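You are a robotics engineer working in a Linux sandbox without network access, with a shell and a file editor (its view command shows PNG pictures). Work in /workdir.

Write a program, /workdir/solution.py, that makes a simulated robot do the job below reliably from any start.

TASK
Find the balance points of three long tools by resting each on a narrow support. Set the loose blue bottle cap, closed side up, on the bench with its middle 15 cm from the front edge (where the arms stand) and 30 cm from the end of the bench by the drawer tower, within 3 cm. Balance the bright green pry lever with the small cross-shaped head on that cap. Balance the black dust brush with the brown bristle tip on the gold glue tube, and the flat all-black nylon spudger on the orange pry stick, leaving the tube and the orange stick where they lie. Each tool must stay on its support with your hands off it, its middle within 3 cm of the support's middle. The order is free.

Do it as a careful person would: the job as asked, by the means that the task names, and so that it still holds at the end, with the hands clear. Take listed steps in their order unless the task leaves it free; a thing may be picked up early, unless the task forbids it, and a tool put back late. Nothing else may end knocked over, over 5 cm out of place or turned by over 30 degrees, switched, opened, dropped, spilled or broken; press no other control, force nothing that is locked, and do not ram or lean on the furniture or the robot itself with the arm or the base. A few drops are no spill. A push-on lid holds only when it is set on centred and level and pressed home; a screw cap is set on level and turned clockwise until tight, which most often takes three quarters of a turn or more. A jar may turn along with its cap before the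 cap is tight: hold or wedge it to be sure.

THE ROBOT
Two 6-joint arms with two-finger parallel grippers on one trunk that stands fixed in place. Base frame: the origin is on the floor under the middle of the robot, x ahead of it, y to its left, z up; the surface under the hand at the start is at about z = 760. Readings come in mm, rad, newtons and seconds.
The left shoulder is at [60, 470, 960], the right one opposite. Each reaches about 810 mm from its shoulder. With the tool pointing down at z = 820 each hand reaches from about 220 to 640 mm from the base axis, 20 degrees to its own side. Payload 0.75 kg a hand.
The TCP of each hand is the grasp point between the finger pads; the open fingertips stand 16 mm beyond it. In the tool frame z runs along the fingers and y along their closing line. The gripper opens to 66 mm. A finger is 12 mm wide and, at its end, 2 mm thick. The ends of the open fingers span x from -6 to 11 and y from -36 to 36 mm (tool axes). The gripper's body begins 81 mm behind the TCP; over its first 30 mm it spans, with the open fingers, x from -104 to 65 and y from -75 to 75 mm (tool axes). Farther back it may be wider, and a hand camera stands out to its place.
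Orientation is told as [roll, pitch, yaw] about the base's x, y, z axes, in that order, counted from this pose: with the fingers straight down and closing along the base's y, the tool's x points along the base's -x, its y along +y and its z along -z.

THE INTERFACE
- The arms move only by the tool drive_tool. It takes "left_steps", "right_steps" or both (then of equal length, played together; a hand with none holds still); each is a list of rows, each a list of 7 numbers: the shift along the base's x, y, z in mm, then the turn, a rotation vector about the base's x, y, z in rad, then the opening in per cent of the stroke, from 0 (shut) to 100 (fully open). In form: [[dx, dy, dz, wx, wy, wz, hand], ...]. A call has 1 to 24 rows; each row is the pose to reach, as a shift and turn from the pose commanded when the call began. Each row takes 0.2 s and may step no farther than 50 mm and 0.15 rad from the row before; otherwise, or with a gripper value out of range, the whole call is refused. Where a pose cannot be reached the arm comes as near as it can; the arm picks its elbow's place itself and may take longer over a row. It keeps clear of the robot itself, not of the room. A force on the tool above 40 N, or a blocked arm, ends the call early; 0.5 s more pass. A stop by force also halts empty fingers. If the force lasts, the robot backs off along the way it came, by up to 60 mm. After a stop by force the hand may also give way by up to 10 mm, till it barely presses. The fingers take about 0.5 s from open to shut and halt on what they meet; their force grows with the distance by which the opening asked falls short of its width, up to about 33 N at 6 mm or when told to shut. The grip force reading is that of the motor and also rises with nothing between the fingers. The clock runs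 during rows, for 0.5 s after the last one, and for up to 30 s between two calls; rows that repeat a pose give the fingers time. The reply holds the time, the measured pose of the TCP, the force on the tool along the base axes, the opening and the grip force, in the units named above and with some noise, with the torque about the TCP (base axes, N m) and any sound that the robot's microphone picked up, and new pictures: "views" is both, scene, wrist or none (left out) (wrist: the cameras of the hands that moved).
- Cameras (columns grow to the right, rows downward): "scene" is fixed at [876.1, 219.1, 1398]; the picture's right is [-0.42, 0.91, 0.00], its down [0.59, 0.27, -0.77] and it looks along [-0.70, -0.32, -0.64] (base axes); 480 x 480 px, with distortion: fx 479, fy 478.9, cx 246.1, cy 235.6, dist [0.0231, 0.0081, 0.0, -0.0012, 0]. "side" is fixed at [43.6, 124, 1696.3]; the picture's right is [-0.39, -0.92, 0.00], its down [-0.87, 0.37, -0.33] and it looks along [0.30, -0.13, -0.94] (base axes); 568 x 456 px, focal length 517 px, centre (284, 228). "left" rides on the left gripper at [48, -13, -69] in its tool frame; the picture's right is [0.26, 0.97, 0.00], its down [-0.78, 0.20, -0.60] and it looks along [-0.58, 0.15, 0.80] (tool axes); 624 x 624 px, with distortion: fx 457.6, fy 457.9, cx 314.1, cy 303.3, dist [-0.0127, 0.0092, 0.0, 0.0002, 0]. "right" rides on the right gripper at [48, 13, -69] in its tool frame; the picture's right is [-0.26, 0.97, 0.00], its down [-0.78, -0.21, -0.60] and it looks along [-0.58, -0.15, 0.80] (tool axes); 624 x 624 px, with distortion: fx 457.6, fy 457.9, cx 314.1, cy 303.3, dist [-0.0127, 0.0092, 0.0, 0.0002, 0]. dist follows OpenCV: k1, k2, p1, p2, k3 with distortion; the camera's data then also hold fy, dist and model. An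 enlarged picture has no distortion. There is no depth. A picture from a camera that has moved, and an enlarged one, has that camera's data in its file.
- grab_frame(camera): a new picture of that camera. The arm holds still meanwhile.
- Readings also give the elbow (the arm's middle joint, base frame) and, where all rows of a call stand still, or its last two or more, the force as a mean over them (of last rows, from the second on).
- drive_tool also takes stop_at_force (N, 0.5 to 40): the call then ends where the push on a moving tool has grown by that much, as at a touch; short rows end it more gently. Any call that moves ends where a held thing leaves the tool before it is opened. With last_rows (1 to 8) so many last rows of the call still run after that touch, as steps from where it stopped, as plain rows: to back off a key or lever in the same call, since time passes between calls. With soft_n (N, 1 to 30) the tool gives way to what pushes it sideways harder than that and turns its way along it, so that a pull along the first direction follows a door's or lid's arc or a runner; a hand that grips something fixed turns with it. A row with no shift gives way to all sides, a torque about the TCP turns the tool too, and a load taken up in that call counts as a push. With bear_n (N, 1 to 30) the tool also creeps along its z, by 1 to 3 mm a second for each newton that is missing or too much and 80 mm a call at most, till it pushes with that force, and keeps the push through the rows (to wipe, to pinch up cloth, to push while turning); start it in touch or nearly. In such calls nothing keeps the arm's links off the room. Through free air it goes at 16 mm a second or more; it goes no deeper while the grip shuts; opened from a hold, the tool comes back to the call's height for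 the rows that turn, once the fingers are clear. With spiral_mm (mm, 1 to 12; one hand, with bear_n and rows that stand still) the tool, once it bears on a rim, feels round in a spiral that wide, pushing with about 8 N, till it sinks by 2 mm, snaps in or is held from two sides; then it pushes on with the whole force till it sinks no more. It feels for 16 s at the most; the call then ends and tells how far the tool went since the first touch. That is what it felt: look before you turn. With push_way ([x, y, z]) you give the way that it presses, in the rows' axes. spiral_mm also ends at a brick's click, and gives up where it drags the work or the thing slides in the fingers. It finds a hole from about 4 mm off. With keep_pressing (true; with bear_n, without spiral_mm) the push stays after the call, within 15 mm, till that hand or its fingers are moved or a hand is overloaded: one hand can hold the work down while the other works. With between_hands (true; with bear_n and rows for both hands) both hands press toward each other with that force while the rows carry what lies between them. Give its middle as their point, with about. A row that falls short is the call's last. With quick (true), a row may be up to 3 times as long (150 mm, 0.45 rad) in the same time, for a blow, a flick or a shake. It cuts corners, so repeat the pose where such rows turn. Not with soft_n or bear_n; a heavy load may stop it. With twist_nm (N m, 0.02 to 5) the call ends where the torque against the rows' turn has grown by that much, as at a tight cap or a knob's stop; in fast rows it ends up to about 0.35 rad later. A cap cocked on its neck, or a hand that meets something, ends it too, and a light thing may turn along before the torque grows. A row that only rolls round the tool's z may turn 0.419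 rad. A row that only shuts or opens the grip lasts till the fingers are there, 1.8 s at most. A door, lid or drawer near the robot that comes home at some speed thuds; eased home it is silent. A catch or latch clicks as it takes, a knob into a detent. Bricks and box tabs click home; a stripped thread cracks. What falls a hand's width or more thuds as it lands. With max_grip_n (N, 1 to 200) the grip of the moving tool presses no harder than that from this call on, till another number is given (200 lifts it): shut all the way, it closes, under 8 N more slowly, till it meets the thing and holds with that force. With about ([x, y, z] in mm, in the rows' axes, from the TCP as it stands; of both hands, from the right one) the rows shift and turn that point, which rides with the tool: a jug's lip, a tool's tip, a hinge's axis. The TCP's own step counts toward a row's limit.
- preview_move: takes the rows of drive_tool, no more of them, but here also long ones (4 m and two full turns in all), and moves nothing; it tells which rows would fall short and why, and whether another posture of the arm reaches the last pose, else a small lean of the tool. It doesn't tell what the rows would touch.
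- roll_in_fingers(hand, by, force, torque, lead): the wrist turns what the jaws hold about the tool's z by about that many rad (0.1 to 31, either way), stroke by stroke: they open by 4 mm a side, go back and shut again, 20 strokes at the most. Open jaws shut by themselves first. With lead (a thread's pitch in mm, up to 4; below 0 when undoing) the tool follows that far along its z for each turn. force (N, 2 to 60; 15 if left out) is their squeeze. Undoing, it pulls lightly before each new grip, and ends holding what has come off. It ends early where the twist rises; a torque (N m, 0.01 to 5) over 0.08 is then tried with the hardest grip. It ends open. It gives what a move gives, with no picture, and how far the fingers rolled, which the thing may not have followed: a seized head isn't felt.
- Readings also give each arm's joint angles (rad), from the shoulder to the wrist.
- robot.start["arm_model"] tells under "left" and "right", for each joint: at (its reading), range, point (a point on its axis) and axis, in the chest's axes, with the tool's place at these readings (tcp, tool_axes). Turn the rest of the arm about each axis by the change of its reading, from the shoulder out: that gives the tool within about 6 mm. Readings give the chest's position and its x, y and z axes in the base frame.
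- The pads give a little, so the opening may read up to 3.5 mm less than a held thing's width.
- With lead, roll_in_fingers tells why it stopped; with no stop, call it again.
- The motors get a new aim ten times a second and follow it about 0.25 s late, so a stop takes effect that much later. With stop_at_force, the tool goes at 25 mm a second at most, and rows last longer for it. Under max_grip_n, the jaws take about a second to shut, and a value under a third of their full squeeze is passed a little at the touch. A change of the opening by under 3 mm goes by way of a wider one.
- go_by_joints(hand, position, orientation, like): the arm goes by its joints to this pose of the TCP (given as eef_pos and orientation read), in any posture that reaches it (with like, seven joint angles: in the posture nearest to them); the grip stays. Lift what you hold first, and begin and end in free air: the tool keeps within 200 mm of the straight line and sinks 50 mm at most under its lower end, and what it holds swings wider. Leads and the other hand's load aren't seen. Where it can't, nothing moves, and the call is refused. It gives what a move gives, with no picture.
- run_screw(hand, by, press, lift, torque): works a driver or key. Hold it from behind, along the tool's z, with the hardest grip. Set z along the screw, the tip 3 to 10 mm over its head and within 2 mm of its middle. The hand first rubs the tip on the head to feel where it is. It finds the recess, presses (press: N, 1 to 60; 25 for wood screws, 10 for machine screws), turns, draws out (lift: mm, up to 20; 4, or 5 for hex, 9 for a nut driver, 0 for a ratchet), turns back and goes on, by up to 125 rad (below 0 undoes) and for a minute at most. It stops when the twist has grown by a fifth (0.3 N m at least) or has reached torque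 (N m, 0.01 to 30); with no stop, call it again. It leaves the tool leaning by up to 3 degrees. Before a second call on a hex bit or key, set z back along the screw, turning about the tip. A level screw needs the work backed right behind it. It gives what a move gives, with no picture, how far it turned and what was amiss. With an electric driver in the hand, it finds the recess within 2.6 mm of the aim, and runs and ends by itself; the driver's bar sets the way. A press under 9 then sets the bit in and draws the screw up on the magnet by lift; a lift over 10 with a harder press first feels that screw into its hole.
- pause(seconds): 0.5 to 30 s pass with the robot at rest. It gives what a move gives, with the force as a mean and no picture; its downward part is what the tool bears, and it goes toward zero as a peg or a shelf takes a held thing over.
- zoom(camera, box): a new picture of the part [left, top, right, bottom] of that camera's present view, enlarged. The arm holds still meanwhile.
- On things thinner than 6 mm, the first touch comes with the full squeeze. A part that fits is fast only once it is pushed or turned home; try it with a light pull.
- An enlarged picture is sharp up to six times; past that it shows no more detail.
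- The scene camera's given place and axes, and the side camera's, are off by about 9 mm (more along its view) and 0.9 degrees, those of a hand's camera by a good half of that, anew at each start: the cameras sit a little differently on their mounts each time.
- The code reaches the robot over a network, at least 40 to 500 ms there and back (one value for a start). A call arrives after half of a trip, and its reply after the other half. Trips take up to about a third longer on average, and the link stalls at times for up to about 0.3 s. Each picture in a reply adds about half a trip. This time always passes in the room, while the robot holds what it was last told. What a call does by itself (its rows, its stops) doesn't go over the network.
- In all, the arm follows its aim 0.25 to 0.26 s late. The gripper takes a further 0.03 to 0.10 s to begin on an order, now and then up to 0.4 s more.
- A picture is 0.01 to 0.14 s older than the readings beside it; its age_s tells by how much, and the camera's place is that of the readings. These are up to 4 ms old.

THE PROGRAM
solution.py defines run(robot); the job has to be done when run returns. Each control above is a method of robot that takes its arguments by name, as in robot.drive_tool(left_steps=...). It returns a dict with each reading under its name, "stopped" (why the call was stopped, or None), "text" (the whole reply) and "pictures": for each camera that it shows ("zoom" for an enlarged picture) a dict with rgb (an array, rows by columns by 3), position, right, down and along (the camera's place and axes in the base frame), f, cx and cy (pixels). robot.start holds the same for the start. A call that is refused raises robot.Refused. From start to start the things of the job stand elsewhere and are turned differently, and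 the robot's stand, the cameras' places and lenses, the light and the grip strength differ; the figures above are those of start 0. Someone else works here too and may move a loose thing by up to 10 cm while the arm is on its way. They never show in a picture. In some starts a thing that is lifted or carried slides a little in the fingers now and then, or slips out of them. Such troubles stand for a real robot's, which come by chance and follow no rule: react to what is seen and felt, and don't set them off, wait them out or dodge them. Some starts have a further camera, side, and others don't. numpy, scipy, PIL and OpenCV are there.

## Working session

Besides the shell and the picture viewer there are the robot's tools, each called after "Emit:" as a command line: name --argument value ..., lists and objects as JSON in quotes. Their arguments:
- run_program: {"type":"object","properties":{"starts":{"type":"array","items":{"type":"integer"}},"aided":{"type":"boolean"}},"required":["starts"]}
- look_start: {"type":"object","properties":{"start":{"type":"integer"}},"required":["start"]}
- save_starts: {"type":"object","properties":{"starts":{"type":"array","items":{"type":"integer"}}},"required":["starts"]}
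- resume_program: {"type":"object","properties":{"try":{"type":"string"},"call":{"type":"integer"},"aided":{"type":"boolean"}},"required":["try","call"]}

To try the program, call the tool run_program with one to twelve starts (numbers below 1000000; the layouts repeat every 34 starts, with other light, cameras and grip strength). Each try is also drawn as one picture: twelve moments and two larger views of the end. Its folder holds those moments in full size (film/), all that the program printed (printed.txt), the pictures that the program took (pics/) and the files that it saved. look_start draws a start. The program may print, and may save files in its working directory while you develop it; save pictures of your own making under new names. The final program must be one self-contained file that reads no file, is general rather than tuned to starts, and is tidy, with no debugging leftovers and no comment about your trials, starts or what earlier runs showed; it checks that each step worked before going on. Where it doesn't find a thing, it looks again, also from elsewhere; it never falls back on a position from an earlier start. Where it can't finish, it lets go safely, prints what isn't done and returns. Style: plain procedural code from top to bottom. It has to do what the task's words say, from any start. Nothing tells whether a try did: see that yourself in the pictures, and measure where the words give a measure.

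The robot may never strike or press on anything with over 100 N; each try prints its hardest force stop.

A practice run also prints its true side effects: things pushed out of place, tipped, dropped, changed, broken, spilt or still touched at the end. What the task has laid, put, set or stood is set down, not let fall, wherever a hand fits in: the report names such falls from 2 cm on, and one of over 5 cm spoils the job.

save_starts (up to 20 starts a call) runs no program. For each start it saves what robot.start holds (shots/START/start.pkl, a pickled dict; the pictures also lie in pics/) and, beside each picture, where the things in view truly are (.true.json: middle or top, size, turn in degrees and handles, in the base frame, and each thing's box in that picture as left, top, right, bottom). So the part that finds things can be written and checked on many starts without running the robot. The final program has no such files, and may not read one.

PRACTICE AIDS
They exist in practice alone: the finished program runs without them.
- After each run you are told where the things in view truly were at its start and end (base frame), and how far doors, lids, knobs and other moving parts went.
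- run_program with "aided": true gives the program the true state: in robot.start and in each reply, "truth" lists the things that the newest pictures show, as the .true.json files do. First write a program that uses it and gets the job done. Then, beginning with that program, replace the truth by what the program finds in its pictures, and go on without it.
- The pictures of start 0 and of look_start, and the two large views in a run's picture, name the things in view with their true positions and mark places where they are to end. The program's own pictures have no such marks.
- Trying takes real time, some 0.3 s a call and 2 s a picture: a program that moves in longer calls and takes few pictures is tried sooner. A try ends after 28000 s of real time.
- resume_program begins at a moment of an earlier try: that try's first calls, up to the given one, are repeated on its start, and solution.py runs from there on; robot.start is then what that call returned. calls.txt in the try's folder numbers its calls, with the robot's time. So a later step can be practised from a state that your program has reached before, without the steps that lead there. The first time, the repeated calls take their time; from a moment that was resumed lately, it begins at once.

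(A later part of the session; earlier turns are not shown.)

```bash
cd /workdir && cat src/y_trace.py src/z_brush.py src/z_first.py show.py devlib.py lib_dev.py; ls runs runs/016* ; cat shots/0/pics/*scene*.true.json | head -c 5000
```

```text
import pickle, time
LOG = []
NOTE = []
def say(*a):
    NOTE.append(' '.join(str(x) for x in a))
    open('trace.txt', 'a').write(NOTE[-1] + '\n')
def r1(x): return np.round(np.asarray(x, float), 1).tolist()
def slim(view):
    return SimpleNamespace(side=view.arm.side, mount=view.arm.mount, **{k: v for k, v in vars(view).items() if k not in ('arm', 'log')})
def TRACE(kind, *a):
    if kind == 'see':
        work, arm, view, tip, rot = a
        t, r = fingertips(arm)
        view.number = len(LOG); LOG.append(slim(view)); LOG[-1].tip, LOG[-1].tool = t, r
        LOG[-1].held = arm.held and (arm.held.thing.name, arm.held.hold)
        say(' see', view.number, arm.side, 'ok' if view.located else 'LOST', 'aim', r1(tip - BENCH_Z * UP), 'err', r1(t - tip), r1(turn_vector(r @ rot.T) * 57.3), 'shift', r1(arm.shift), r1(turn_vector(arm.twist) * 57.3), 'w', arm.width, 'F', r1(arm.force))
    elif kind == 'move':
        arm, path, aims, last, learn = a
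        MOVES.append(dict(side=arm.side, path=np.array(path), aims=np.array(aims), last=last, q=arm.q.copy(), learn=learn, force=arm.force.copy(), view=len(LOG), jac=forward(arm, arm.q)[2], held=bool(arm.held)))
    elif kind == 'survey':
        if a[0].bench is None: SURVEYS.extend(a[1])
    elif kind == 'bench': say('bench', r1(a[1:3]), r1(a[3] * 57.3), 'goal', r1(a[0].goal))
    elif kind == 'rough':
        th = a[1]; say('rough', th.name, '%.2f' % a[2], None if th.middle is None else (r1(th.middle), r1(np.degrees(np.arctan2(th.axis[1], th.axis[0])))))
    elif kind == 'close':
        work, th, best, views = a
        say('close', th.name, '%.2f' % best[0], None if best[1] is None else (r1(best[1] - BENCH_Z * UP), r1(np.degrees(np.arctan2(best[2][1], best[2][0]))), 'tilt', r1(best[2][2] * th.half)))
        LOG[-1].fit = (th.name, best)
    elif kind == 'plan':
        work, th, (cost, arm, tip, rot, point, frame) = a
        hold = hold_of(th, tip, rot)
        say('plan', th.name, '%.2f' % cost, arm.side, r1(tip), np.round(hand_angles(rot), 2), 'hold', r1(hold[0]), 'end', np.round(hand_angles(frame @ hold[1].T), 2))
    elif kind == 'still': say('  still', a[0].name, '%.2f' % a[1], r1((a[2] - a[0].middle) @ frame_of(a[0].axis)))
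    elif kind == 'grip': say('grip', a[2].name, a[1].width, r1(fingertips(a[1])[0]))
    elif kind == 'release':
        work, arm, th, point, frame = a
        t, r = fingertips(arm)
        say('release', th.name, 'off', r1((t + r @ arm.held.hold[0] - point) @ frame), 'slope', r1((r @ arm.held.hold[1])[2, 0] * th.half))
    else: say(kind, *a)
SURVEYS = []
MOVES = []
def dump(work):
    pickle.dump(dict(views=LOG, moves=MOVES, survey=[slim(v) for v in SURVEYS], things=work and work.things, room=work and work.room, bare=work and work.bench and np.packbits(work.bench.bare)), open('log.pkl', 'wb'))


VARIANTS = [dict(n=6, lean=-0.16, offset=23, steps=(19,)), dict(n=6, lean=-0.16, offset=0, steps=(9.6, 12.9, 16.2, 19.5)),
            dict(n=15, lean=-0.16, offset=23, steps=(9.6, 12.9, 16.2, 19.5)), dict(n=6, lean=0.15, offset=0, steps=(9.6, 12.9, 16.2, 19.5)),
            dict(n=30, lean=-0.16, offset=23, steps=(19,))]
NOW = {}
def let_go(arm):
    thing, arm.held = arm.held and arm.held.thing, None
    for w in NOW['steps']: set_grip(arm, w)
    tip, rot = fingertips(arm)
    away = unit(UP - (UP @ rot[:, 1]) * rot[:, 1])
    move(arm, tip + 30 * away, rot, pace=8.0, learn=False)

def run(robot):
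    import traceback
    work = None
    last = [None]
    class Spy:
        start = robot.start
        def drive_tool(self, **k):
            side = 'left' if 'left_steps' in k else 'right'
            grip_only = not np.any(np.array(k[side + '_steps'])[:, :6])
            r = robot.drive_tool(**k)
            for t in r.get('truth') or []:
                if t['name'] == 'dust brush' and work:
                    line = '%s %d %d %d' % ([int(v) for v in t['centre']], t['yaw'], t['tilt'], t['foot_top_z'][0])
                    if grip_only: say('   T', last[0], '-> w', r[side + '_grip_width'], line)
                    last[0] = line
            return r
    try:
        work = get_ready(Spy())
        thing, tube = work.things['brush'], work.things['tube']
        look_at(work, tube); look_at(work, thing)
        first = int(abs(robot.start['left_eef_pos'][0]) * 10) % len(VARIANTS)
        for k in range(5):
            NOW.update(VARIANTS[(first + k) % len(VARIANTS)])
            thing.squeeze, thing.offsets = NOW['n'], (NOW['offset'],)
            s, t = -10, 3
            say('TRIAL', NOW)
            try:
                places = []
                for side, way in product((1, -1), (1, -1)):
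                    axes = frame_of(tube.axis); ahead = way * axes @ heading(1.05 * side); normal = axes @ unit([-0.29, 0.167 * side, 1])
                    point = tube.middle + axes @ [s, t * side, 10.65 + 0.29 * (s + 15) - 0.167 * t - 9] + 3.5 * normal
                    up = np.cos(NOW['lean']) * UP + np.sin(NOW['lean']) * unit(normal * [1, 1, 0]); up = unit(up - (up @ ahead) * ahead)
                    places.append((0.0, point, np.c_[ahead, np.cross(up, ahead), up]))
                arm, tip, rot, point, frame = plan(work, thing, places)
                pick_up(work, arm, thing, tip, rot)
                set_down(work, arm, point, frame)
                look_at(work, thing)
                old = tube.middle
                tube.middle, tube.axis = fit_outline(tube, tube.middle, tube.axis, work.last_views, 4, 5)
                f = frame_of(tube.axis)
                a = thing.axis @ f
                say('RESULT', last[0], 'bp', r1((thing.middle + thing.balance * thing.axis - tube.middle) @ f + [0, 0, 9]), 'az', r1(np.degrees(np.arctan2(a[1], a[0]))), 'pitch', r1(np.degrees(a[2])), 'tube moved', r1(np.linalg.norm(tube.middle - old)))
            except RuntimeError as e:
                say('TROUBLE', e)
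                for arm in work.arms:
                    if fingertips(arm)[0][2] < 830: let_go(arm)
                look_at(work, tube); look_at(work, thing)
        for arm in work.arms: park(arm)
    except Exception:
        traceback.print_exc()
    dump(work)


def run(robot):
    import traceback
    work = None
    truth = {}
    class Spy:
        start = robot.start
        def drive_tool(self, **k):
            r = robot.drive_tool(**k)
            for t in r.get('truth') or []: truth[t['name']] = t
            return r
    def tell(*names):
        for n in names:
            t = truth.get(n)
            if t: say('TRUTH', n, t['centre'], t['yaw'], t['tilt'], t['foot_top_z'])
    try:
        work = get_ready(Spy())
        for name, tn in (('cap', 'bottle cap'), ('lever', 'pry lever'), ('brush', 'dust brush'), ('spudger', 'nylon spudger')):
            try:
                thing = work.things[name]
                if name in SUPPORTS: look_at(work, work.things[SUPPORTS[name]])
                look_at(work, thing); tell(tn)
                arm, tip, rot, frame = plan(work, thing)
                pick_up(work, arm, thing, tip, rot)
                set_down(work, arm, frame)
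                look_closely(work, thing); tell(tn)
            except RuntimeError as e:
                say('TROUBLE', e); print(e)
                for arm in work.arms:
                    if fingertips(arm)[0][2] < 830: let_go(arm)
        for arm in work.arms: park(arm)
    except Exception:
        traceback.print_exc()
    dump(work)
import sys,pickle,numpy as np,cv2
from types import SimpleNamespace
run=sys.argv[1]; nums=[int(a) for a in sys.argv[2].split(',')]; size=int(sys.argv[3]) if len(sys.argv)>3 else 480
L=pickle.load(open(f'runs/{run}/log.pkl','rb'))
ims=[]
for n in nums:
    im=cv2.resize(L['views'][n].rgb,(size,size),interpolation=cv2.INTER_AREA).copy()
    cv2.putText(im,str(n),(5,20),0,0.7,(255,255,0),2); ims.append(im)
c=min(len(ims),max(1,1500//size))
while len(ims)%c: ims.append(np.zeros_like(ims[0]))
g=np.vstack([np.hstack(ims[i:i+c]) for i in range(0,len(ims),c)])
cv2.imwrite('v/show.png',g[...,::-1])
import pickle, types, numpy as np, cv2, time, glob
from lib_dev import *
np.set_printoptions(precision=2,suppress=True,linewidth=200)
def module(*parts):
    m=types.ModuleType('sol'); src=''.join(open(f).read() for f in sorted(glob.glob('/workdir/src/[a-y]_*.py')))
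    open('/tmp/sol_dev.py','w').write(src)
    exec(compile(src,'/tmp/sol_dev.py','exec'),m.__dict__); return m
S=module()
def survey_from(start,log):
    rb=types.SimpleNamespace(start=start)
    arms={h:S.make_arm(rb,h) for h in ('left','right')}
    V=[]
    for h,r in log:
        S.read_arm(arms[h],r); V.append(S.make_view(arms[h],r))
    for h,a in arms.items():
        vs=[v for v in V if v.arm is a]
        if vs:
            m0=a.mount; ok=S.find_mount(a,vs); print(h,ok,a.mount[0]-m0[0],S.turn_vector(a.mount[1]@m0[1].T)*57.3)
    for v in V: S.mask_fingers(v)
    return arms,V,S.map_bench(V)
import os
def dataset(s, run='008', fresh=False):
    """survey + located close views, cached"""
    cache=f'/tmp/ds_{run}_{s}.pkl'
    LOG,T,_=pickle.load(open(f'/workdir/runs/{run}_start{s}/log.pkl','rb'))
    if os.path.exists(cache) and not fresh: return (*pickle.load(open(cache,'rb')),T)
    arms,V,bench=survey_from(load(s),[(h,r) for t,h,r in LOG if t=='survey'])
    for v in V: v.tag='survey'
    for t,h,r in LOG:
        if t=='survey': continue
        a=arms[h]; S.read_arm(a,r); v=S.make_view(a,r); S.mask_fingers(v); S.set_pose(v,a.shift,a.twist); v.ok=S.locate(bench,v); v.tag=t; V.append(v)
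    for a in arms.values(): a.robot=None
    pickle.dump((arms,V,bench),open(cache,'wb'))
    return arms,V,bench,T
NAMES=dict(lever='pry lever',cap='bottle cap',stick='pry stick',tube='glue tube',dish='screw dish',brush='dust brush',spudger='nylon spudger')
def all_sets():
    sets=[(s,*dataset(s)) for s in (23,0,31,10)]
    for s in (6,7): sets.append((s,*pickle.load(open(f'/tmp/sv{s}.pkl','rb')),truth(s)))
    return sets
def strip(v,c,axis,L,W,step=.15,th=None):
    F=S.frame_of(axis)
    s=np.arange(-L,L,step); t=np.arange(W,-W,-step)
    P=c+s[None,:,None]*F[:,0]+t[:,None,None]*F[:,1]
    im=cv2.remap(v.rgb,S.project(v,P).astype(np.float32),None,cv2.INTER_CUBIC)
    if th is not None:
        pts,_=S.silhouette(th,c,axis,v); cam=(v.pos-c)@F
        q=cam+(pts-cam)*(cam[2]/(cam[2]-pts[:,2:]))
        for a,b,_ in q: cv2.circle(im,(int(round((a+L)/step*4)),int(round((W-b)/step*4))),3,(255,0,0),-1,shift=2)
    return im
def runlog(run):
    L=pickle.load(open(f'/workdir/runs/{run}/log.pkl','rb'))
    for v in L['views']+L['survey']:
        v.log=np.log(v.rgb.astype(np.float32)+12); v.arm=types.SimpleNamespace(mount=v.mount,side=v.side)
    return L
import pickle, json, glob, os, numpy as np, cv2
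def load(s):
    return pickle.load(open(f'/workdir/shots/{s}/start.pkl','rb'))
def truth(s):
    T={}
    for f in glob.glob(f'/workdir/shots/{s}/pics/*.true.json'):
        for t in json.load(open(f))['things']:
            T.setdefault(t['name'],t)
    return T
def save(name, rgb):
    cv2.imwrite(name, cv2.cvtColor(np.ascontiguousarray(rgb), cv2.COLOR_RGB2BGR))
def grid(ims, cols, size=None):
    if size: ims=[cv2.resize(i,size,interpolation=cv2.INTER_AREA) for i in ims]
    h=max(i.shape[0] for i in ims); w=max(i.shape[1] for i in ims)
    rows=(len(ims)+cols-1)//cols
    G=np.zeros((rows*h,cols*w,3),np.uint8)
    for k,i in enumerate(ims):
        G[k//cols*h:k//cols*h+i.shape[0],k%cols*w:k%cols*w+i.shape[1]]=i
    return G
runs:
003_start0
004_start1
005_start2
006_start6
006_start7
007_start7
008_start0
008_start10
008_start23
008_start31
009_start0
010_start0
011_start0
012_start0
012_start23
013_start0
014_start0
015_start23
016_start10
016_start23
016_start31

runs/016_start10:
calls.txt
film
film.png
log.pkl
pics
printed.txt
solution.py
trace.txt

runs/016_start23:
calls.txt
film
film.png
log.pkl
pics
printed.txt
solution.py
trace.txt

runs/016_start31:
calls.txt
film
film.png
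log.pkl
pics
printed.txt
solution.py
trace.txt
{"time_s": 0.0, "things": [{"name": "bottle cap", "centre": [470.0, -160.0, 768.0], "size": [32.0, 32.0, 16.0], "yaw": -90.0, "tilt": 0, "foot_top_z": [760.0, 776.0], "box": [134, 309, 154, 330]}, {"name": "repair bench", "top": [410.0, 360.0, 760.0], "size": [1580.0, 360.0], "yaw": -90.0}, {"name": "pry lever", "centre": [406.0, -352.0, 762.0], "size": [19.0, 98.0, 5.0], "yaw": -90.0, "tilt": 0, "foot_top_z": [760.0, 765.0], "box": [60, 250, 97, 284]}, {"name": "dust brush", "centre": [286.0, 107.0, 764.0], "size": [7.0, 175.0, 8.0], "yaw": -90.0, "tilt": 0, "foot_top_z": [760.0, 768.0], "box": [309, 266, 340, 334]}, {"name": "glue tube", "centre": [391.0, -43.0, 769.0], "size": [28.0, 18.0, 93.0], "yaw": 0.0, "tilt": 90, "foot_top_z": [760.0, 778.0], "box": [199, 299, 242, 319]}, {"name": "nylon spudger", "centre": [285.0, 138.0, 762.0], "size": [7.0, 146.0, 4.0], "yaw": -90.0, "tilt": 0, "foot_top_z": [760.0, 764.0], "box": [329, 276, 354, 334]}, {"name": "pry stick", "centre": [400.0, 201.0, 761.0], "size": [11.0, 80.0, 3.0], "yaw": -155.0, "tilt": 0, "foot_top_z": [760.0, 763.0], "box": [336, 363, 387, 369]}, {"name": "charger switch", "centre": [564.0, -166.0, 783.0], "moves": "turns", "axis": [0.05, 1.0, 0.0], "pivot": [566.0, -166.0, 783.0], "now": -12.0, "shut_open": [-12.0, 12.0], "box": [100, 347, 110, 355]}, {"name": "glue cap", "centre": [391.0, -2.0, 769.0], "size": [12.0, 12.0, 21.0], "yaw": 0.0, "tilt": 90, "foot_top_z": [763.0, 775.0], "box": [240, 312, 253, 321]}, {"name": "screen cloth", "centre": [569.0, -277.0, 763.0], "corners": [[639.0, -335.0, 763.0], [623.0, -208.0, 763.0], [496.0, -218.0, 763.0], [511.0, -345.0, 765.0]], "top_z": 765.0, "own_corners": [[496.0, -218.0, 763.0], [511.0, -345.0, 765.0],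 [639.0, -335.0, 763.0], [623.0, -208.0, 763.0]], "lies_open": 1.0, "box": [-2, 303, 107, 383]}, {"name": "screw dish", "centre": [515.0, 125.0, 767.0], "size": [80.0, 78.0, 14.0], "yaw": -90.0, "tilt": 0, "foot_top_z": [760.0, 774.0], "box": [264, 380, 319, 431]}, {"name": "water bottle", "centre": [527.0, -402.0, 844.0], "size": [62.0, 62.0, 168.0], "yaw": 155.0, "tilt": 0, "foot_top_z": [760.0, 928.0], "box": [-1, 238, 30, 313]}, {"name": "battery charger", "centre": [640.0, -140.0, 787.0], "size": [100.0, 140.0, 54.0], "yaw": -93.0, "tilt": 0, "foot_top_z": [760.0, 814.0], "box": [19, 347, 145, 467]}, {"name": "battery clip", "centre": [672.0, -142.0, 813.0], "handles": [[650.0, -141.0, 820.0]], "moves": "turns", "axis": [0.05, 1.0, 0.0], "pivot": [702.0, -143.0, 810.0], "now": -0.0, "shut_open": [0.0, 100.0], "box": [41, 387, 83, 435]}, {"name": "warming plate switch", "centre": [622.0, -15.0, 791.0], "moves": "turns", "axis": [-0.03, 1.0, 0.0], "pivot": [624.0, -15.0, 791.0], "now": -12.0, "shut_open": [-12.0, 12.0]}, {"name": "temperature dial", "centre": [613.0, 22.0, 790.0], "handles": [[610.0, 22.0, 790.0]], "moves": "turns", "axis": [1.0, 0.03, 0.0], "pivot": [625.0, 22.0, 790.0], "now": 0.0, "shut_open": [0.0, 120.0], "box": [187, 419, 204, 431]}]}
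```

View /workdir/start0/pics/000_scene.png

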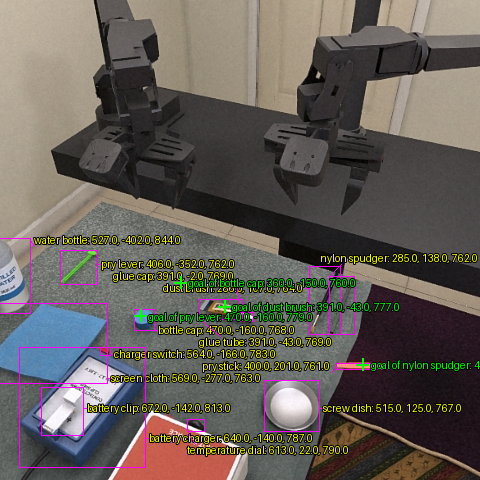

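```bash
cd /workdir && for r in 016_start10 016_start23 016_start31; do echo == $r; grep -E "TRIAL|   T |RESULT|release|TROUBLE|plan|grip" runs/$r/trace.txt | cut -c1-170; done
```

```text
== 016_start10
TRIAL {'n': 6, 'lean': 0.15, 'offset': 0, 'steps': (9.6, 12.9, 16.2, 19.5)}
plan brush 1.93 right [336.9, 54.7, 761.5] [-0.   -0.15  0.1 ] hold [-0.3, 0.0, -2.0] end [ 0.52 -0.15  0.25]
   T [334, 55, 764] -90 0 760 -> w 6.5 [334, 56, 764] -90 11 759
grip brush 6.5 [336.9, 55.8, 762.6]
release brush off [-0.6, -0.1, -0.0] slope 0.1
   T [392, -103, 775] -61 17 770 -> w 9.0 [392, -104, 775] -61 31 769
   T [392, -104, 775] -61 31 769 -> w 13.0 [394, -106, 774] -58 74 769
   T [394, -106, 774] -58 74 769 -> w 16.1 [394, -106, 774] 110 95 769
   T [394, -106, 774] 110 95 769 -> w 19.2 [395, -108, 773] 118 125 767
RESULT [416, -148, 763] -57 30 758 bp [-56.3, -26.7, 3.6] az -56.1 pitch 0.0 tube moved 0.3
TRIAL {'n': 30, 'lean': -0.16, 'offset': 23, 'steps': (19,)}
plan brush 0.16 right [437.7, -133.2, 760.0] [0.59 0.   0.  ] hold [23.0, -0.0, -3.6] end [-0.53 -0.   -0.16]
   T [416, -148, 763] -57 30 758 -> w 6.2 [415, -147, 764] -56 34 758
grip brush 6.2 [437.0, -132.6, 760.6]
release brush off [-0.5, 0.6, -0.1] slope 0.2
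   T [386, -99, 776] -121 24 771 -> w 19.2 [380, -108, 772] 52 108 757
RESULT [380, -108, 772] 53 108 757 bp [-17.9, 10.0, 13.0] az -106.7 pitch 6.9 tube moved 0.0
TRIAL {'n': 6, 'lean': -0.16, 'offset': 23, 'steps': (19,)}
plan brush 1.21 right [404.2, -114.1, 773.8] [-0.28  0.03  0.1 ] hold [23.0, 0.0, 1.4] end [-0.52  0.15 -0.06]
   T [380, -108, 772] 53 108 757 -> w 6.2 [380, -107, 772] 58 108 759
grip brush 6.2 [405.1, -113.1, 774.4]
release brush off [-0.3, 0.3, 0.1] slope 0.1
   T [386, -100, 776] 78 114 758 -> w 19.2 [381, -104, 772] 41 109 757
RESULT [381, -104, 772] 43 108 757 bp [-15.8, 9.6, 13.6] az -116.3 pitch 7.0 tube moved 1.4
TRIAL {'n': 6, 'lean': -0.16, 'offset': 0, 'steps': (9.6, 12.9, 16.2, 19.5)}
plan brush 4.01 right [383.7, -104.3, 770.0] [-0.46 -0.12  0.  ] hold [-0.0, 0.0, -3.6] end [-0.52  0.   -0.16]
   T [382, -103, 772] 44 108 757 -> w 6.5 [382, -103, 772] 44 110 757
grip brush 6.5 [384.0, -103.3, 772.3]
release brush off [-0.8, 0.9, 1.5] slope -0.3
   T [387, -98, 774] 61 101 770 -> w 8.7 [386, -98, 774] 50 109 764
   T [386, -98, 774] 50 109 764 -> w 12.7 [385, -99, 773] 40 109 758
   T [385, -99, 773] 40 109 758 -> w 15.5 [376, -107, 768] 41 112 757
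   T [376, -107, 768] 41 112 757 -> w 19.2 [372, -111, 765] 40 108 758
RESULT [372, -111, 765] 41 109 758 bp [-23.2, 22.0, 5.4] az -133.9 pitch 1.2 tube moved 4.6
TRIAL {'n': 15, 'lean': -0.16, 'offset': 23, 'steps': (9.6, 12.9, 16.2, 19.5)}
plan brush 2.12 right [391.5, -128.4, 762.3] [-0.78 -0.02 -0.  ] hold [23.0, 0.0, -3.6] end [-0.53  0.   -0.16]
   T [375, -109, 765] 43 107 758 -> w 6.2 [374, -109, 764] 28 95 758
grip brush 6.2 [392.2, -126.8, 763.7]
release brush off [0.1, 0.7, -0.5] slope -0.3
   T [391, -98, 773] 56 93 769 -> w 9.9 [388, -103, 770] 55 109 758
   T [388, -103, 770] 55 109 758 -> w 13.0 [388, -103, 770] 55 109 758
   T [388, -103, 770] 55 109 758 -> w 16.1 [388, -103, 770] 55 109 758
   T [388, -103, 770] 55 109 758 -> w 18.9 [388, -103, 770] 55 109 758
RESULT [388, -103, 770] 55 109 758 bp [-16.8, 10.6, 11.0] az -110.3 pitch 5.1 tube moved 4.6
== 016_start23
TRIAL {'n': 30, 'lean': -0.16, 'offset': 23, 'steps': (19,)}
plan brush 0.10 right [342.9, 10.3, 760.0] [-0.01  0.    0.  ] hold [23.0, -0.0, -3.6] end [-0.53  0.   -0.16]
   T [313, 10, 764] -90 0 760 -> w 5.6 [312, 11, 765] -90 0 760
grip brush 5.6 [343.5, 11.6, 762.3]
release brush off [-0.1, 0.7, 0.2] slope 0.1
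   T [385, -99, 776] -119 9 771 -> w 19.5 [380, -106, 772] -115 14 757
RESULT [380, -106, 772] -113 14 757 bp [-16.0, 10.6, 13.7] az -111.1 pitch 7.2 tube moved 0.2
TRIAL {'n': 6, 'lean': -0.16, 'offset': 23, 'steps': (19,)}
plan brush 0.98 right [406.7, -115.8, 774.6] [-0.37  0.02  0.1 ] hold [23.0, 0.0, 1.4] end [-0.54  0.15 -0.06]
   T [380, -106, 772] -113 14 757 -> w 6.2 [380, -105, 773] -111 10 765
grip brush 6.2 [408.1, -114.9, 775.5]
release brush off [0.4, 0.8, 0.2] slope 0.3
   T [388, -100, 776] -121 8 759 -> w 19.4 [381, -105, 772] -119 13 757
RESULT [381, -105, 772] -119 13 757 bp [-16.8, 9.6, 13.7] az -116.8 pitch 6.8 tube moved 1.5
TRIAL {'n': 6, 'lean': -0.16, 'offset': 0, 'steps': (9.6, 12.9, 16.2, 19.5)}
plan brush 4.01 right [386.8, -106.6, 770.1] [-0.48 -0.12  0.  ] hold [-0.0, 0.0, -3.6] end [-0.54  0.   -0.16]
   T [378, -108, 770] -119 11 757 -> w 6.2 [380, -103, 771] -118 7 757
grip brush 6.2 [388.0, -105.2, 773.1]
release brush off [0.1, 0.3, 0.5] slope 0.1
   T [386, -98, 773] -120 10 768 -> w 8.6 [385, -99, 772] -122 13 757
   T [385, -99, 772] -122 13 757 -> w 12.5 [383, -100, 771] -122 13 757
   T [383, -100, 771] -122 13 757 -> w 16.0 [375, -109, 766] -130 9 758
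   T [375, -109, 766] -130 9 758 -> w 18.6 [371, -113, 764] -132 31 757
RESULT [371, -113, 764] -131 31 757 bp [-26.6, 25.4, 5.3] az -131.4 pitch 1.6 tube moved 6.0
TRIAL {'n': 15, 'lean': -0.16, 'offset': 23, 'steps': (9.6, 12.9, 16.2, 19.5)}
plan brush 2.11 right [393.2, -130.5, 762.4] [-0.75 -0.03  0.  ] hold [23.0, -0.0, -3.6] end [-0.55  0.   -0.16]
   T [371, -112, 764] -131 31 757 -> w 6.2 [371, -112, 764] -131 31 757
grip brush 6.2 [394.3, -130.1, 764.4]
release brush off [-0.2, 0.1, 0.1] slope 0.1
   T [392, -98, 774] -121 22 769 -> w 10.2 [390, -101, 771] -116 49 766
   T [390, -101, 771] -116 49 766 -> w 13.1 [390, -101, 771] -116 49 766
   T [390, -101, 771] -116 49 766 -> w 16.2 [390, -101, 771] -116 49 766
   T [390, -101, 771] -116 49 766 -> w 19.2 [390, -101, 771] -116 49 766
RESULT [390, -101, 771] -116 49 766 bp [-14.7, 6.1, 12.5] az -115.3 pitch -0.3 tube moved 0.6
TRIAL {'n': 6, 'lean': 0.15, 'offset': 0, 'steps': (9.6, 12.9, 16.2, 19.5)}
plan brush 3.93 right [396.1, -102.8, 770.4] [-0.46  0.16  0.1 ] hold [0.3, 0.0, -2.0] end [-0.54  0.15  0.25]
   T [391, -101, 771] -116 49 766 -> w 6.2 [391, -100, 771] -118 65 765
grip brush 6.2 [397.8, -101.7, 772.5]
release brush off [-0.0, -0.9, -1.1] slope -0.1
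   T [393, -98, 772] -123 73 766 -> w 7.8 [393, -99, 772] 79 94 766
   T [393, -99, 772] 79 94 766 -> w 13.0 [392, -101, 771] 61 140 763
   T [392, -101, 771] 61 140 763 -> w 15.8 [391, -102, 770] 60 169 763
   T [391, -102, 770] 60 169 763 -> w 19.8 [391, -102, 770] 60 169 763
RESULT [391, -102, 770] 60 169 763 bp [-18.8, 6.7, 11.1] az -119.3 pitch -1.7 tube moved 3.7
== 016_start31
TRIAL {'n': 6, 'lean': -0.16, 'offset': 23, 'steps': (19,)}
plan brush 0.76 left [567.1, 59.5, 762.6] [-0.   -0.55  0.  ] hold [19.1, -0.0, -12.9] end [-0.53 -0.55 -0.16]
   T [539, 60, 764] -90 0 760 -> w 6.2 [538, 62, 764] -90 1 759
grip brush 6.2 [568.4, 61.5, 764.3]
release brush off [-0.4, 1.3, -0.8] slope 0.3
   T [428, -44, 793] -120 9 786 -> w 19.3 [398, -80, 763] 118 90 760
RESULT [398, -80, 763] 118 90 760 bp [-42.0, 42.7, 3.6] az -151.4 pitch 0.0 tube moved 0.0
TRIAL {'n': 6, 'lean': -0.16, 'offset': 0, 'steps': (9.6, 12.9, 16.2, 19.5)}
plan brush 2.23 right [402.0, -82.3, 760.7] [-1.08 -0.15  0.  ] hold [-0.4, 0.0, -2.8] end [ 0.51 -0.15 -0.16]
   T [398, -80, 763] 118 90 760 -> w 7.3 [398, -80, 764] -173 90 760
grip brush 7.3 [401.8, -81.3, 761.7]
release brush off [0.5, -0.8, 0.9] slope -0.2
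   T [444, -53, 776] -61 80 772 -> w 10.1 [445, -54, 774] 116 108 767
   T [445, -54, 774] 116 108 767 -> w 12.9 [445, -53, 773] 116 108 767
   T [445, -53, 773] 116 108 767 -> w 15.7 [445, -53, 773] 117 108 767
   T [445, -53, 773] 117 108 767 -> w 19.6 [445, -52, 773] 116 108 767
RESULT [445, -52, 773] 116 108 767 bp [-16.7, -4.2, 13.9] az -59.6 pitch 0.8 tube moved 5.8
TRIAL {'n': 15, 'lean': -0.16, 'offset': 23, 'steps': (9.6, 12.9, 16.2, 19.5)}
plan brush 1.59 right [470.1, -40.0, 772.2] [ 0.52 -0.16  0.1 ] hold [22.4, 0.0, -5.5] end [-0.53 -0.15 -0.06]
   T [445, -52, 773] 116 108 767 -> w 5.9 [445, -53, 774] 119 124 768
grip brush 5.9 [469.5, -40.5, 768.9]
release brush off [-0.4, -1.0, -0.9] slope -0.2
   T [436, -45, 775] 63 115 768 -> w 9.8 [434, -49, 773] 58 108 761
   T [434, -49, 773] 58 108 761 -> w 12.9 [434, -49, 772] 49 108 757
   T [434, -49, 772] 49 108 757 -> w 15.7 [434, -49, 772] 50 108 757
   T [434, -49, 772] 50 108 757 -> w 19.9 [434, -49, 772] 50 108 757
RESULT [434, -49, 772] 50 108 757 bp [-16.4, 8.3, 13.9] az -108.4 pitch 7.9 tube moved 1.2
TRIAL {'n': 6, 'lean': 0.15, 'offset': 0, 'steps': (9.6, 12.9, 16.2, 19.5)}
plan brush 3.86 right [438.5, -50.2, 771.8] [-0.31  0.01  0.1 ] hold [0.3, 0.0, -2.0] end [-0.53  0.15  0.25]
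   T [433, -50, 772] 51 108 757 -> w 6.4 [434, -48, 772] 61 122 757
grip brush 6.4 [439.2, -49.0, 772.8]
release brush off [-0.2, 0.6, 2.1] slope 0.1
   T [438, -43, 776] 62 133 768 -> w 8.7 [438, -43, 775] 61 137 768
   T [438, -43, 775] 61 137 768 -> w 12.9 [437, -45, 773] 64 168 767
   T [437, -45, 773] 64 168 767 -> w 15.7 [435, -46, 773] 61 166 757
   T [435, -46, 773] 61 166 757 -> w 19.9 [435, -46, 772] 63 166 757
RESULT [435, -46, 772] 63 166 757 bp [-16.0, 8.6, 13.9] az -116.0 pitch 8.1 tube moved 3.1
TRIAL {'n': 30, 'lean': -0.16, 'offset': 23, 'steps': (19,)}
plan brush 1.53 right [460.6, -57.3, 775.1] [-0.44 -0.29  0.1 ] hold [22.4, 0.0, -5.5] end [-0.52 -0.15 -0.06]
   T [435, -46, 772] 63 166 757 -> w 5.6 [433, -48, 776] 65 171 761
grip brush 5.6 [459.2, -59.2, 771.9]
release brush off [0.4, -1.9, -2.2] slope -0.1
   T [439, -43, 775] 60 176 768 -> w 19.6 [435, -48, 772] 61 168 763
RESULT [435, -48, 772] 63 167 757 bp [-18.2, 9.2, 13.2] az -115.2 pitch 7.2 tube moved 0.1
```

```bash
cd /workdir && for r in 013_start0 014_start0 015_start23; do echo == $r; grep -E "TRIAL|   T |RESULT|release|TROUBLE" runs/$r/trace.txt | cut -c1-150 | awk '!/   T /{print; n=0; next} {n++; if (n<=3 || n%4==0) print}' | head -50; done; python -c "import mujoco" 
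```

```text
== 013_start0
== 014_start0
TRIAL -15 1
release brush off [-0.9, -1.0, -0.5] slope -0.7
RESULT balance point in tube [-26.3, 11.7, 10.1] azimuth -95.8 pitch 4.5 tube moved [0.4, 0.4, 0.0]
TRIAL -15 -1
release brush off [0.8, -0.1, -1.3] slope 0.2
RESULT balance point in tube [-18.2, -6.5, 13.0] azimuth -59.3 pitch 0.4 tube moved [-0.5, 0.2, 0.0]
TRIAL -9 1
release brush off [0.4, 0.7, 0.3] slope 0.6
RESULT balance point in tube [-17.7, 9.4, 13.6] azimuth -102.0 pitch 7.1 tube moved [0.0, 0.5, 0.0]
TRIAL -21 -1
release brush off [0.3, 0.2, 0.4] slope 0.4
RESULT balance point in tube [-28.2, -8.6, 9.7] azimuth -51.5 pitch 3.1 tube moved [0.0, 0.5, 0.0]
TRIAL -27 1
release brush off [0.1, 0.3, 1.0] slope 0.2
RESULT balance point in tube [-30.1, 6.3, 9.9] azimuth -116.7 pitch -1.0 tube moved [0.9, 0.9, 0.0]
TRIAL -18 1
release brush off [0.3, 1.1, 0.8] slope 0.3
RESULT balance point in tube [-28.8, 11.8, 9.9] azimuth -98.5 pitch 4.5 tube moved [0.8, 1.8, 0.0]
== 015_start23
   T      65.9 [313.0, 10.0, 764.0] -90.0 0 [760.0, 768.0] Fz -0.9
   T      65.9 [313.0, 10.0, 764.0] -90.0 0 [760.0, 768.0] Fz -2.9
   T      65.9 [313.0, 10.0, 764.0] -90.0 0 [760.0, 768.0] Fz -0.5
   T      65.9 [313.0, 10.0, 764.0] -90.0 0 [760.0, 768.0] Fz -4.3
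TRIAL -8 2.5 -1 0
   T      18.6 [313.0, 10.0, 764.0] -90.0 0 [760.0, 768.0] Fz -4.7
   T      18.6 [313.0, 10.0, 764.0] -90.0 0 [760.0, 768.0] Fz 1.1
   T      18.6 [313.0, 10.0, 764.0] -90.0 0 [760.0, 768.0] Fz 1.4
   T      18.6 [313.0, 10.0, 764.0] -90.0 0 [760.0, 768.0] Fz 1.9
   T      5.1 [312.0, 11.0, 794.0] -90.0 0 [789.0, 798.0] Fz -6.3
release brush off [0.6, -0.2, -0.7] slope 0.5
   T GRIP 8.2 [393.0, -104.0, 775.0] 123.0 172 [765.0, 784.0] Fz 0.9
   T GRIP 11.0 [394.0, -108.0, 773.0] 128.0 167 [762.0, 784.0] Fz 1.4
   T GRIP 14.1 [394.0, -108.0, 773.0] 128.0 167 [762.0, 784.0] Fz -0.6
   T GRIP 19.0 [394.0, -108.0, 773.0] 128.0 167 [762.0, 784.0] Fz -0.6
   T      65.4 [394.0, -108.0, 773.0] 128.0 167 [762.0, 784.0] Fz 1.7
RESULT balance point in tube [-14.6, -6.3, 14.0] azimuth -50.8 pitch 2.9 tube moved [0.1, -0.0, 0.0]
TRIAL -8 2.5 -1 0
   T      19.4 [394.0, -108.0, 773.0] 128.0 167 [762.0, 784.0] Fz -1.6
   T      19.4 [394.0, -108.0, 773.0] 128.0 167 [762.0, 784.0] Fz 0.7
   T      19.4 [394.0, -108.0, 773.0] 128.0 167 [762.0, 784.0] Fz 1.5
   T      19.4 [394.0, -108.0, 773.0] 128.0 167 [762.0, 784.0] Fz 2.3
   T      5.1 [391.0, -102.0, 782.0] 120.0 176 [776.0, 788.0] Fz 1.2
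release brush off [1.1, -0.3, 0.3] slope 0.6
   T GRIP 6.7 [393.0, -102.0, 775.0] 122.0 176 [766.0, 785.0] Fz 0.8
   T GRIP 13.4 [396.0, -107.0, 773.0] -49.0 8 [765.0, 782.0] Fz 0.7
   T GRIP 14.9 [418.0, -122.0, 763.0] 66.0 90 [760.0, 767.0] Fz 0.4
   T GRIP 19.8 [418.0, -122.0, 763.0] 66.0 90 [760.0, 767.0] Fz 1.2
   T      65.9 [418.0, -122.0, 763.0] 66.0 90 [760.0, 767.0] Fz -3.3
RESULT balance point in tube [-29.2, -29.6, 3.6] azimuth -23.1 pitch 0.0 tube moved [-0.8, 0.5, 0.0]
TRIAL -8 2.5 -1 1
   T      18.9 [418.0, -122.0, 763.0] 66.0 90 [760.0, 767.0] Fz 1.2
   T      18.9 [418.0, -122.0, 763.0] 66.0 90 [760.0, 767.0] Fz 0.9
   T      18.9 [418.0, -122.0, 763.0] 66.0 90 [760.0, 767.0] Fz 1.3
   T      18.6 [418.0, -122.0, 763.0] 66.0 90 [760.0, 767.0] Fz 7.6
   T      6.1 [420.0, -121.0, 790.0] -29.0 89 [786.0, 794.0] Fz -5.2
release brush off [-0.6, -0.8, -0.8] slope -0.2
   T GRIP 7.8 [394.0, -101.0, 775.0] -41.0 71 [761.0, 789.0] Fz 1.1
   T GRIP 10.9 [394.0, -101.0, 775.0] -42.0 71 [761.0, 789.0] Fz -0.3
   T GRIP 13.9 [394.0, -101.0, 775.0] -42.0 71 [761.0, 789.0] Fz -0.1
   T GRIP 18.9 [394.0, -101.0, 775.0] -42.0 71 [761.0, 789.0] Fz 0.2
   T      65.9 [394.0, -101.0, 775.0] -42.0 71 [761.0, 789.0] Fz 2.8
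RESULT balance point in tube [-10.4, -4.4, 16.3] azimuth -57.3 pitch -5.7 tube moved [0.1, 0.5, 0.0]
TRIAL -8 2.5 -1 1
   T      18.9 [394.0, -101.0, 775.0] -42.0 71 [761.0, 789.0] Fz 4.8
   T      18.9 [394.0, -101.0, 775.0] -42.0 71 [761.0, 789.0] Fz -0.8
   T      18.9 [394.0, -101.0, 775.0] -42.0 71 [761.0, 789.0] Fz 1.1
   T      18.9 [394.0, -101.0, 775.0] -42.0 71 [761.0, 789.0] Fz 1.0
   T      5.3 [394.0, -99.0, 791.0] -61.0 57 [785.0, 796.0] Fz -4.3
   T      5.1 [393.0, -99.0, 775.0] -58.0 58 [767.0, 784.0] Fz 2.6
```

```bash
cd /workdir && grep -n "" runs/016_start31/trace.txt | sed -n 8,34p | cut -c1-200; sed -n 20,45p runs/016_start31/calls.txt | cut -c1-160
```

```text
8: see 0 right ok aim [324.7, -49.4, 122.2] err [-1.1, -2.1, -10.0] [-1.5, -1.0, -0.2] shift [-0.2, -0.6, -1.2] [0.1, -1.0, 1.7] w 66.1 F [12.1, 16.5, -2.4]
9: see 1 right ok aim [408.5, -54.4, 122.2] err [-0.2, -2.0, -2.4] [-0.3, 0.3, -0.2] shift [0.3, -0.7, -0.6] [0.2, -1.0, 1.7] w 66.1 F [-10.1, -10.4, -2.2]
10:close tube 0.22 ([445.0, -40.5, 9.0], 89.5, 'tilt', 0.0)
11: see 2 left ok aim [466.2, 111.3, 156.6] err [-2.6, -1.7, -3.6] [-0.0, 0.2, -0.3] shift [0.3, -0.8, 0.2] [-0.1, -0.7, 0.2] w 66.1 F [-13.9, 11.6, -2.9]
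12: see 3 left ok aim [465.7, 27.3, 156.6] err [-0.4, 0.6, 0.3] [0.2, -0.3, -0.4] shift [0.5, -1.7, -0.1] [-0.2, -0.6, 0.3] w 66.1 F [-7.6, 5.9, -0.5]
13:close brush 0.32 ([541.8, 59.6, 4.6], -0.0, 'tilt', -1.0)
14:TRIAL {'n': 6, 'lean': -0.16, 'offset': 23, 'steps': (19,)}
15:plan brush 0.76 left [567.1, 59.5, 762.6] [-0.   -0.55  0.  ] hold [19.1, -0.0, -12.9] end [-0.53 -0.55 -0.16]
16: see 4 left ok aim [567.1, 59.5, 47.6] err [-0.2, -0.7, 1.3] [-0.5, -0.4, -1.3] shift [0.3, -2.1, -0.8] [-0.6, -0.6, -0.8] w 18.8 F [-12.9, 11.9, 2.1]
17:  still brush 0.30 [0.0, 0.7, 0.0]
18: see 5 left ok aim [567.1, 59.5, 13.6] err [0.1, -1.2, 0.6] [0.4, -0.0, 0.5] shift [0.2, -2.8, -0.6] [-0.2, -0.6, -0.3] w 18.8 F [-16.2, 16.3, 2.0]
19:  still brush 0.40 [0.0, 0.3, 0.0]
20: see 6 left ok aim [567.1, 59.5, 2.1] err [-0.2, -0.4, 2.5] [0.0, -0.2, 0.1] shift [-0.3, -2.7, -0.3] [-0.1, -0.5, -0.3] w 18.8 F [-5.8, 4.8, 3.7]
21: see 7 left ok aim [567.1, 59.5, 1.6] err [1.8, -1.6, 2.8] [-0.3, -0.5, 0.0] shift [-0.2, -2.6, -0.4] [0.0, -0.4, -0.2] w 18.5 F [-4.7, 5.1, 2.0]
22: see 8 left ok aim [567.1, 59.5, 1.6] err [1.0, -0.9, 2.8] [-0.1, -0.3, -0.0] shift [-0.2, -2.8, -0.5] [-0.0, -0.3, -0.2] w 18.5 F [-6.6, 7.2, 1.9]
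23:   T [539, 60, 764] -90 0 760 -> w 6.2 [538, 62, 764] -90 1 759
24:grip brush 6.2 [568.4, 61.5, 764.3]
25: see 9 left ok aim [568.4, 61.5, 33.3] err [-0.8, 1.4, -3.4] [0.1, 0.0, 0.0] shift [-0.1, -3.0, -0.2] [-0.1, -0.5, -0.4] w 6.2 F [-0.7, 0.8, -4.3]
26: see 10 left ok aim [462.3, -63.6, 33.3] err [-0.1, -0.2, -0.5] [-0.5, -0.2, -0.3] shift [-0.8, -0.3, -1.8] [-0.3, -1.0, -0.6] w 6.2 F [-0.2, 1.0, 2.5]
27:  still tube 0.23 [0.0, 0.3, 0.0]
28: see 11 left LOST aim [462.3, -63.6, 19.6] err [-1.2, 1.9, -5.7] [0.6, 0.2, -0.4] shift [-0.8, -0.3, -1.8] [-0.3, -1.0, -0.6] w 6.2 F [-12.2, 17.1, 2.2]
29: see 12 left ok aim [462.3, -63.6, 19.6] err [-1.5, -4.7, -6.5] [0.1, 0.3, 0.2] shift [-2.7, -5.4, -5.9] [-0.3, -0.9, -0.5] w 6.2 F [11.0, -15.0, -3.5]
30: see 13 left ok aim [462.3, -63.6, 19.6] err [8.6, 1.4, -16.9] [0.1, 0.2, 0.1] shift [6.9, -6.1, -15.3] [-0.5, -1.0, -0.4] w 6.2 F [13.0, -19.6, -6.4]
31: see 14 left ok aim [462.3, -63.6, 19.6] err [0.7, 2.2, -3.8] [0.2, -0.0, 0.1] shift [8.4, -6.1, -17.0] [-0.8, -1.2, -0.3] w 6.2 F [-2.7, 5.0, -5.3]
32: see 15 left ok aim [462.3, -63.6, 15.3] err [0.3, -0.5, 1.3] [-0.5, -0.4, 0.2] shift [8.1, -6.0, -16.9] [-0.9, -1.4, 0.1] w 6.2 F [0.4, -1.5, 2.0]
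33: see 16 left ok aim [462.3, -63.6, 15.3] err [0.3, 1.4, -0.6] [-0.1, -0.1, 0.5] shift [8.5, -5.6, -17.7] [-1.1, -1.7, 0.5] w 6.2 F [-10.6, 15.4, 1.7]
34:release brush off [-0.4, 1.3, -0.8] slope 0.3
20 77.0 s drive_tool
21 79.8 s drive_tool
22 81.9 s drive_tool
23 84.0 s drive_tool
24 86.8 s drive_tool
25 89.4 s drive_tool
26 93.5 s drive_tool
27 95.8 s drive_tool
28 98.0 s drive_tool
29 100.1 s drive_tool
30 102.7 s drive_tool
31 104.8 s drive_tool
32 106.9 s drive_tool
33 109.0 s drive_tool
34 111.3 s drive_tool
35 113.6 s drive_tool
36 117.7 s drive_tool
37 121.5 s drive_tool
38 124.0 s drive_tool
39 129.1 s drive_tool
40 131.6 s drive_tool
41 136.7 s drive_tool
42 138.9 s drive_tool
43 141.4 s drive_tool
44 144.2 s drive_tool
45 146.5 s drive_tool
```

```bash
cd /workdir && python show.py 016_start31 7,10,11,12,13,15 420
```

```text
(no output)
```

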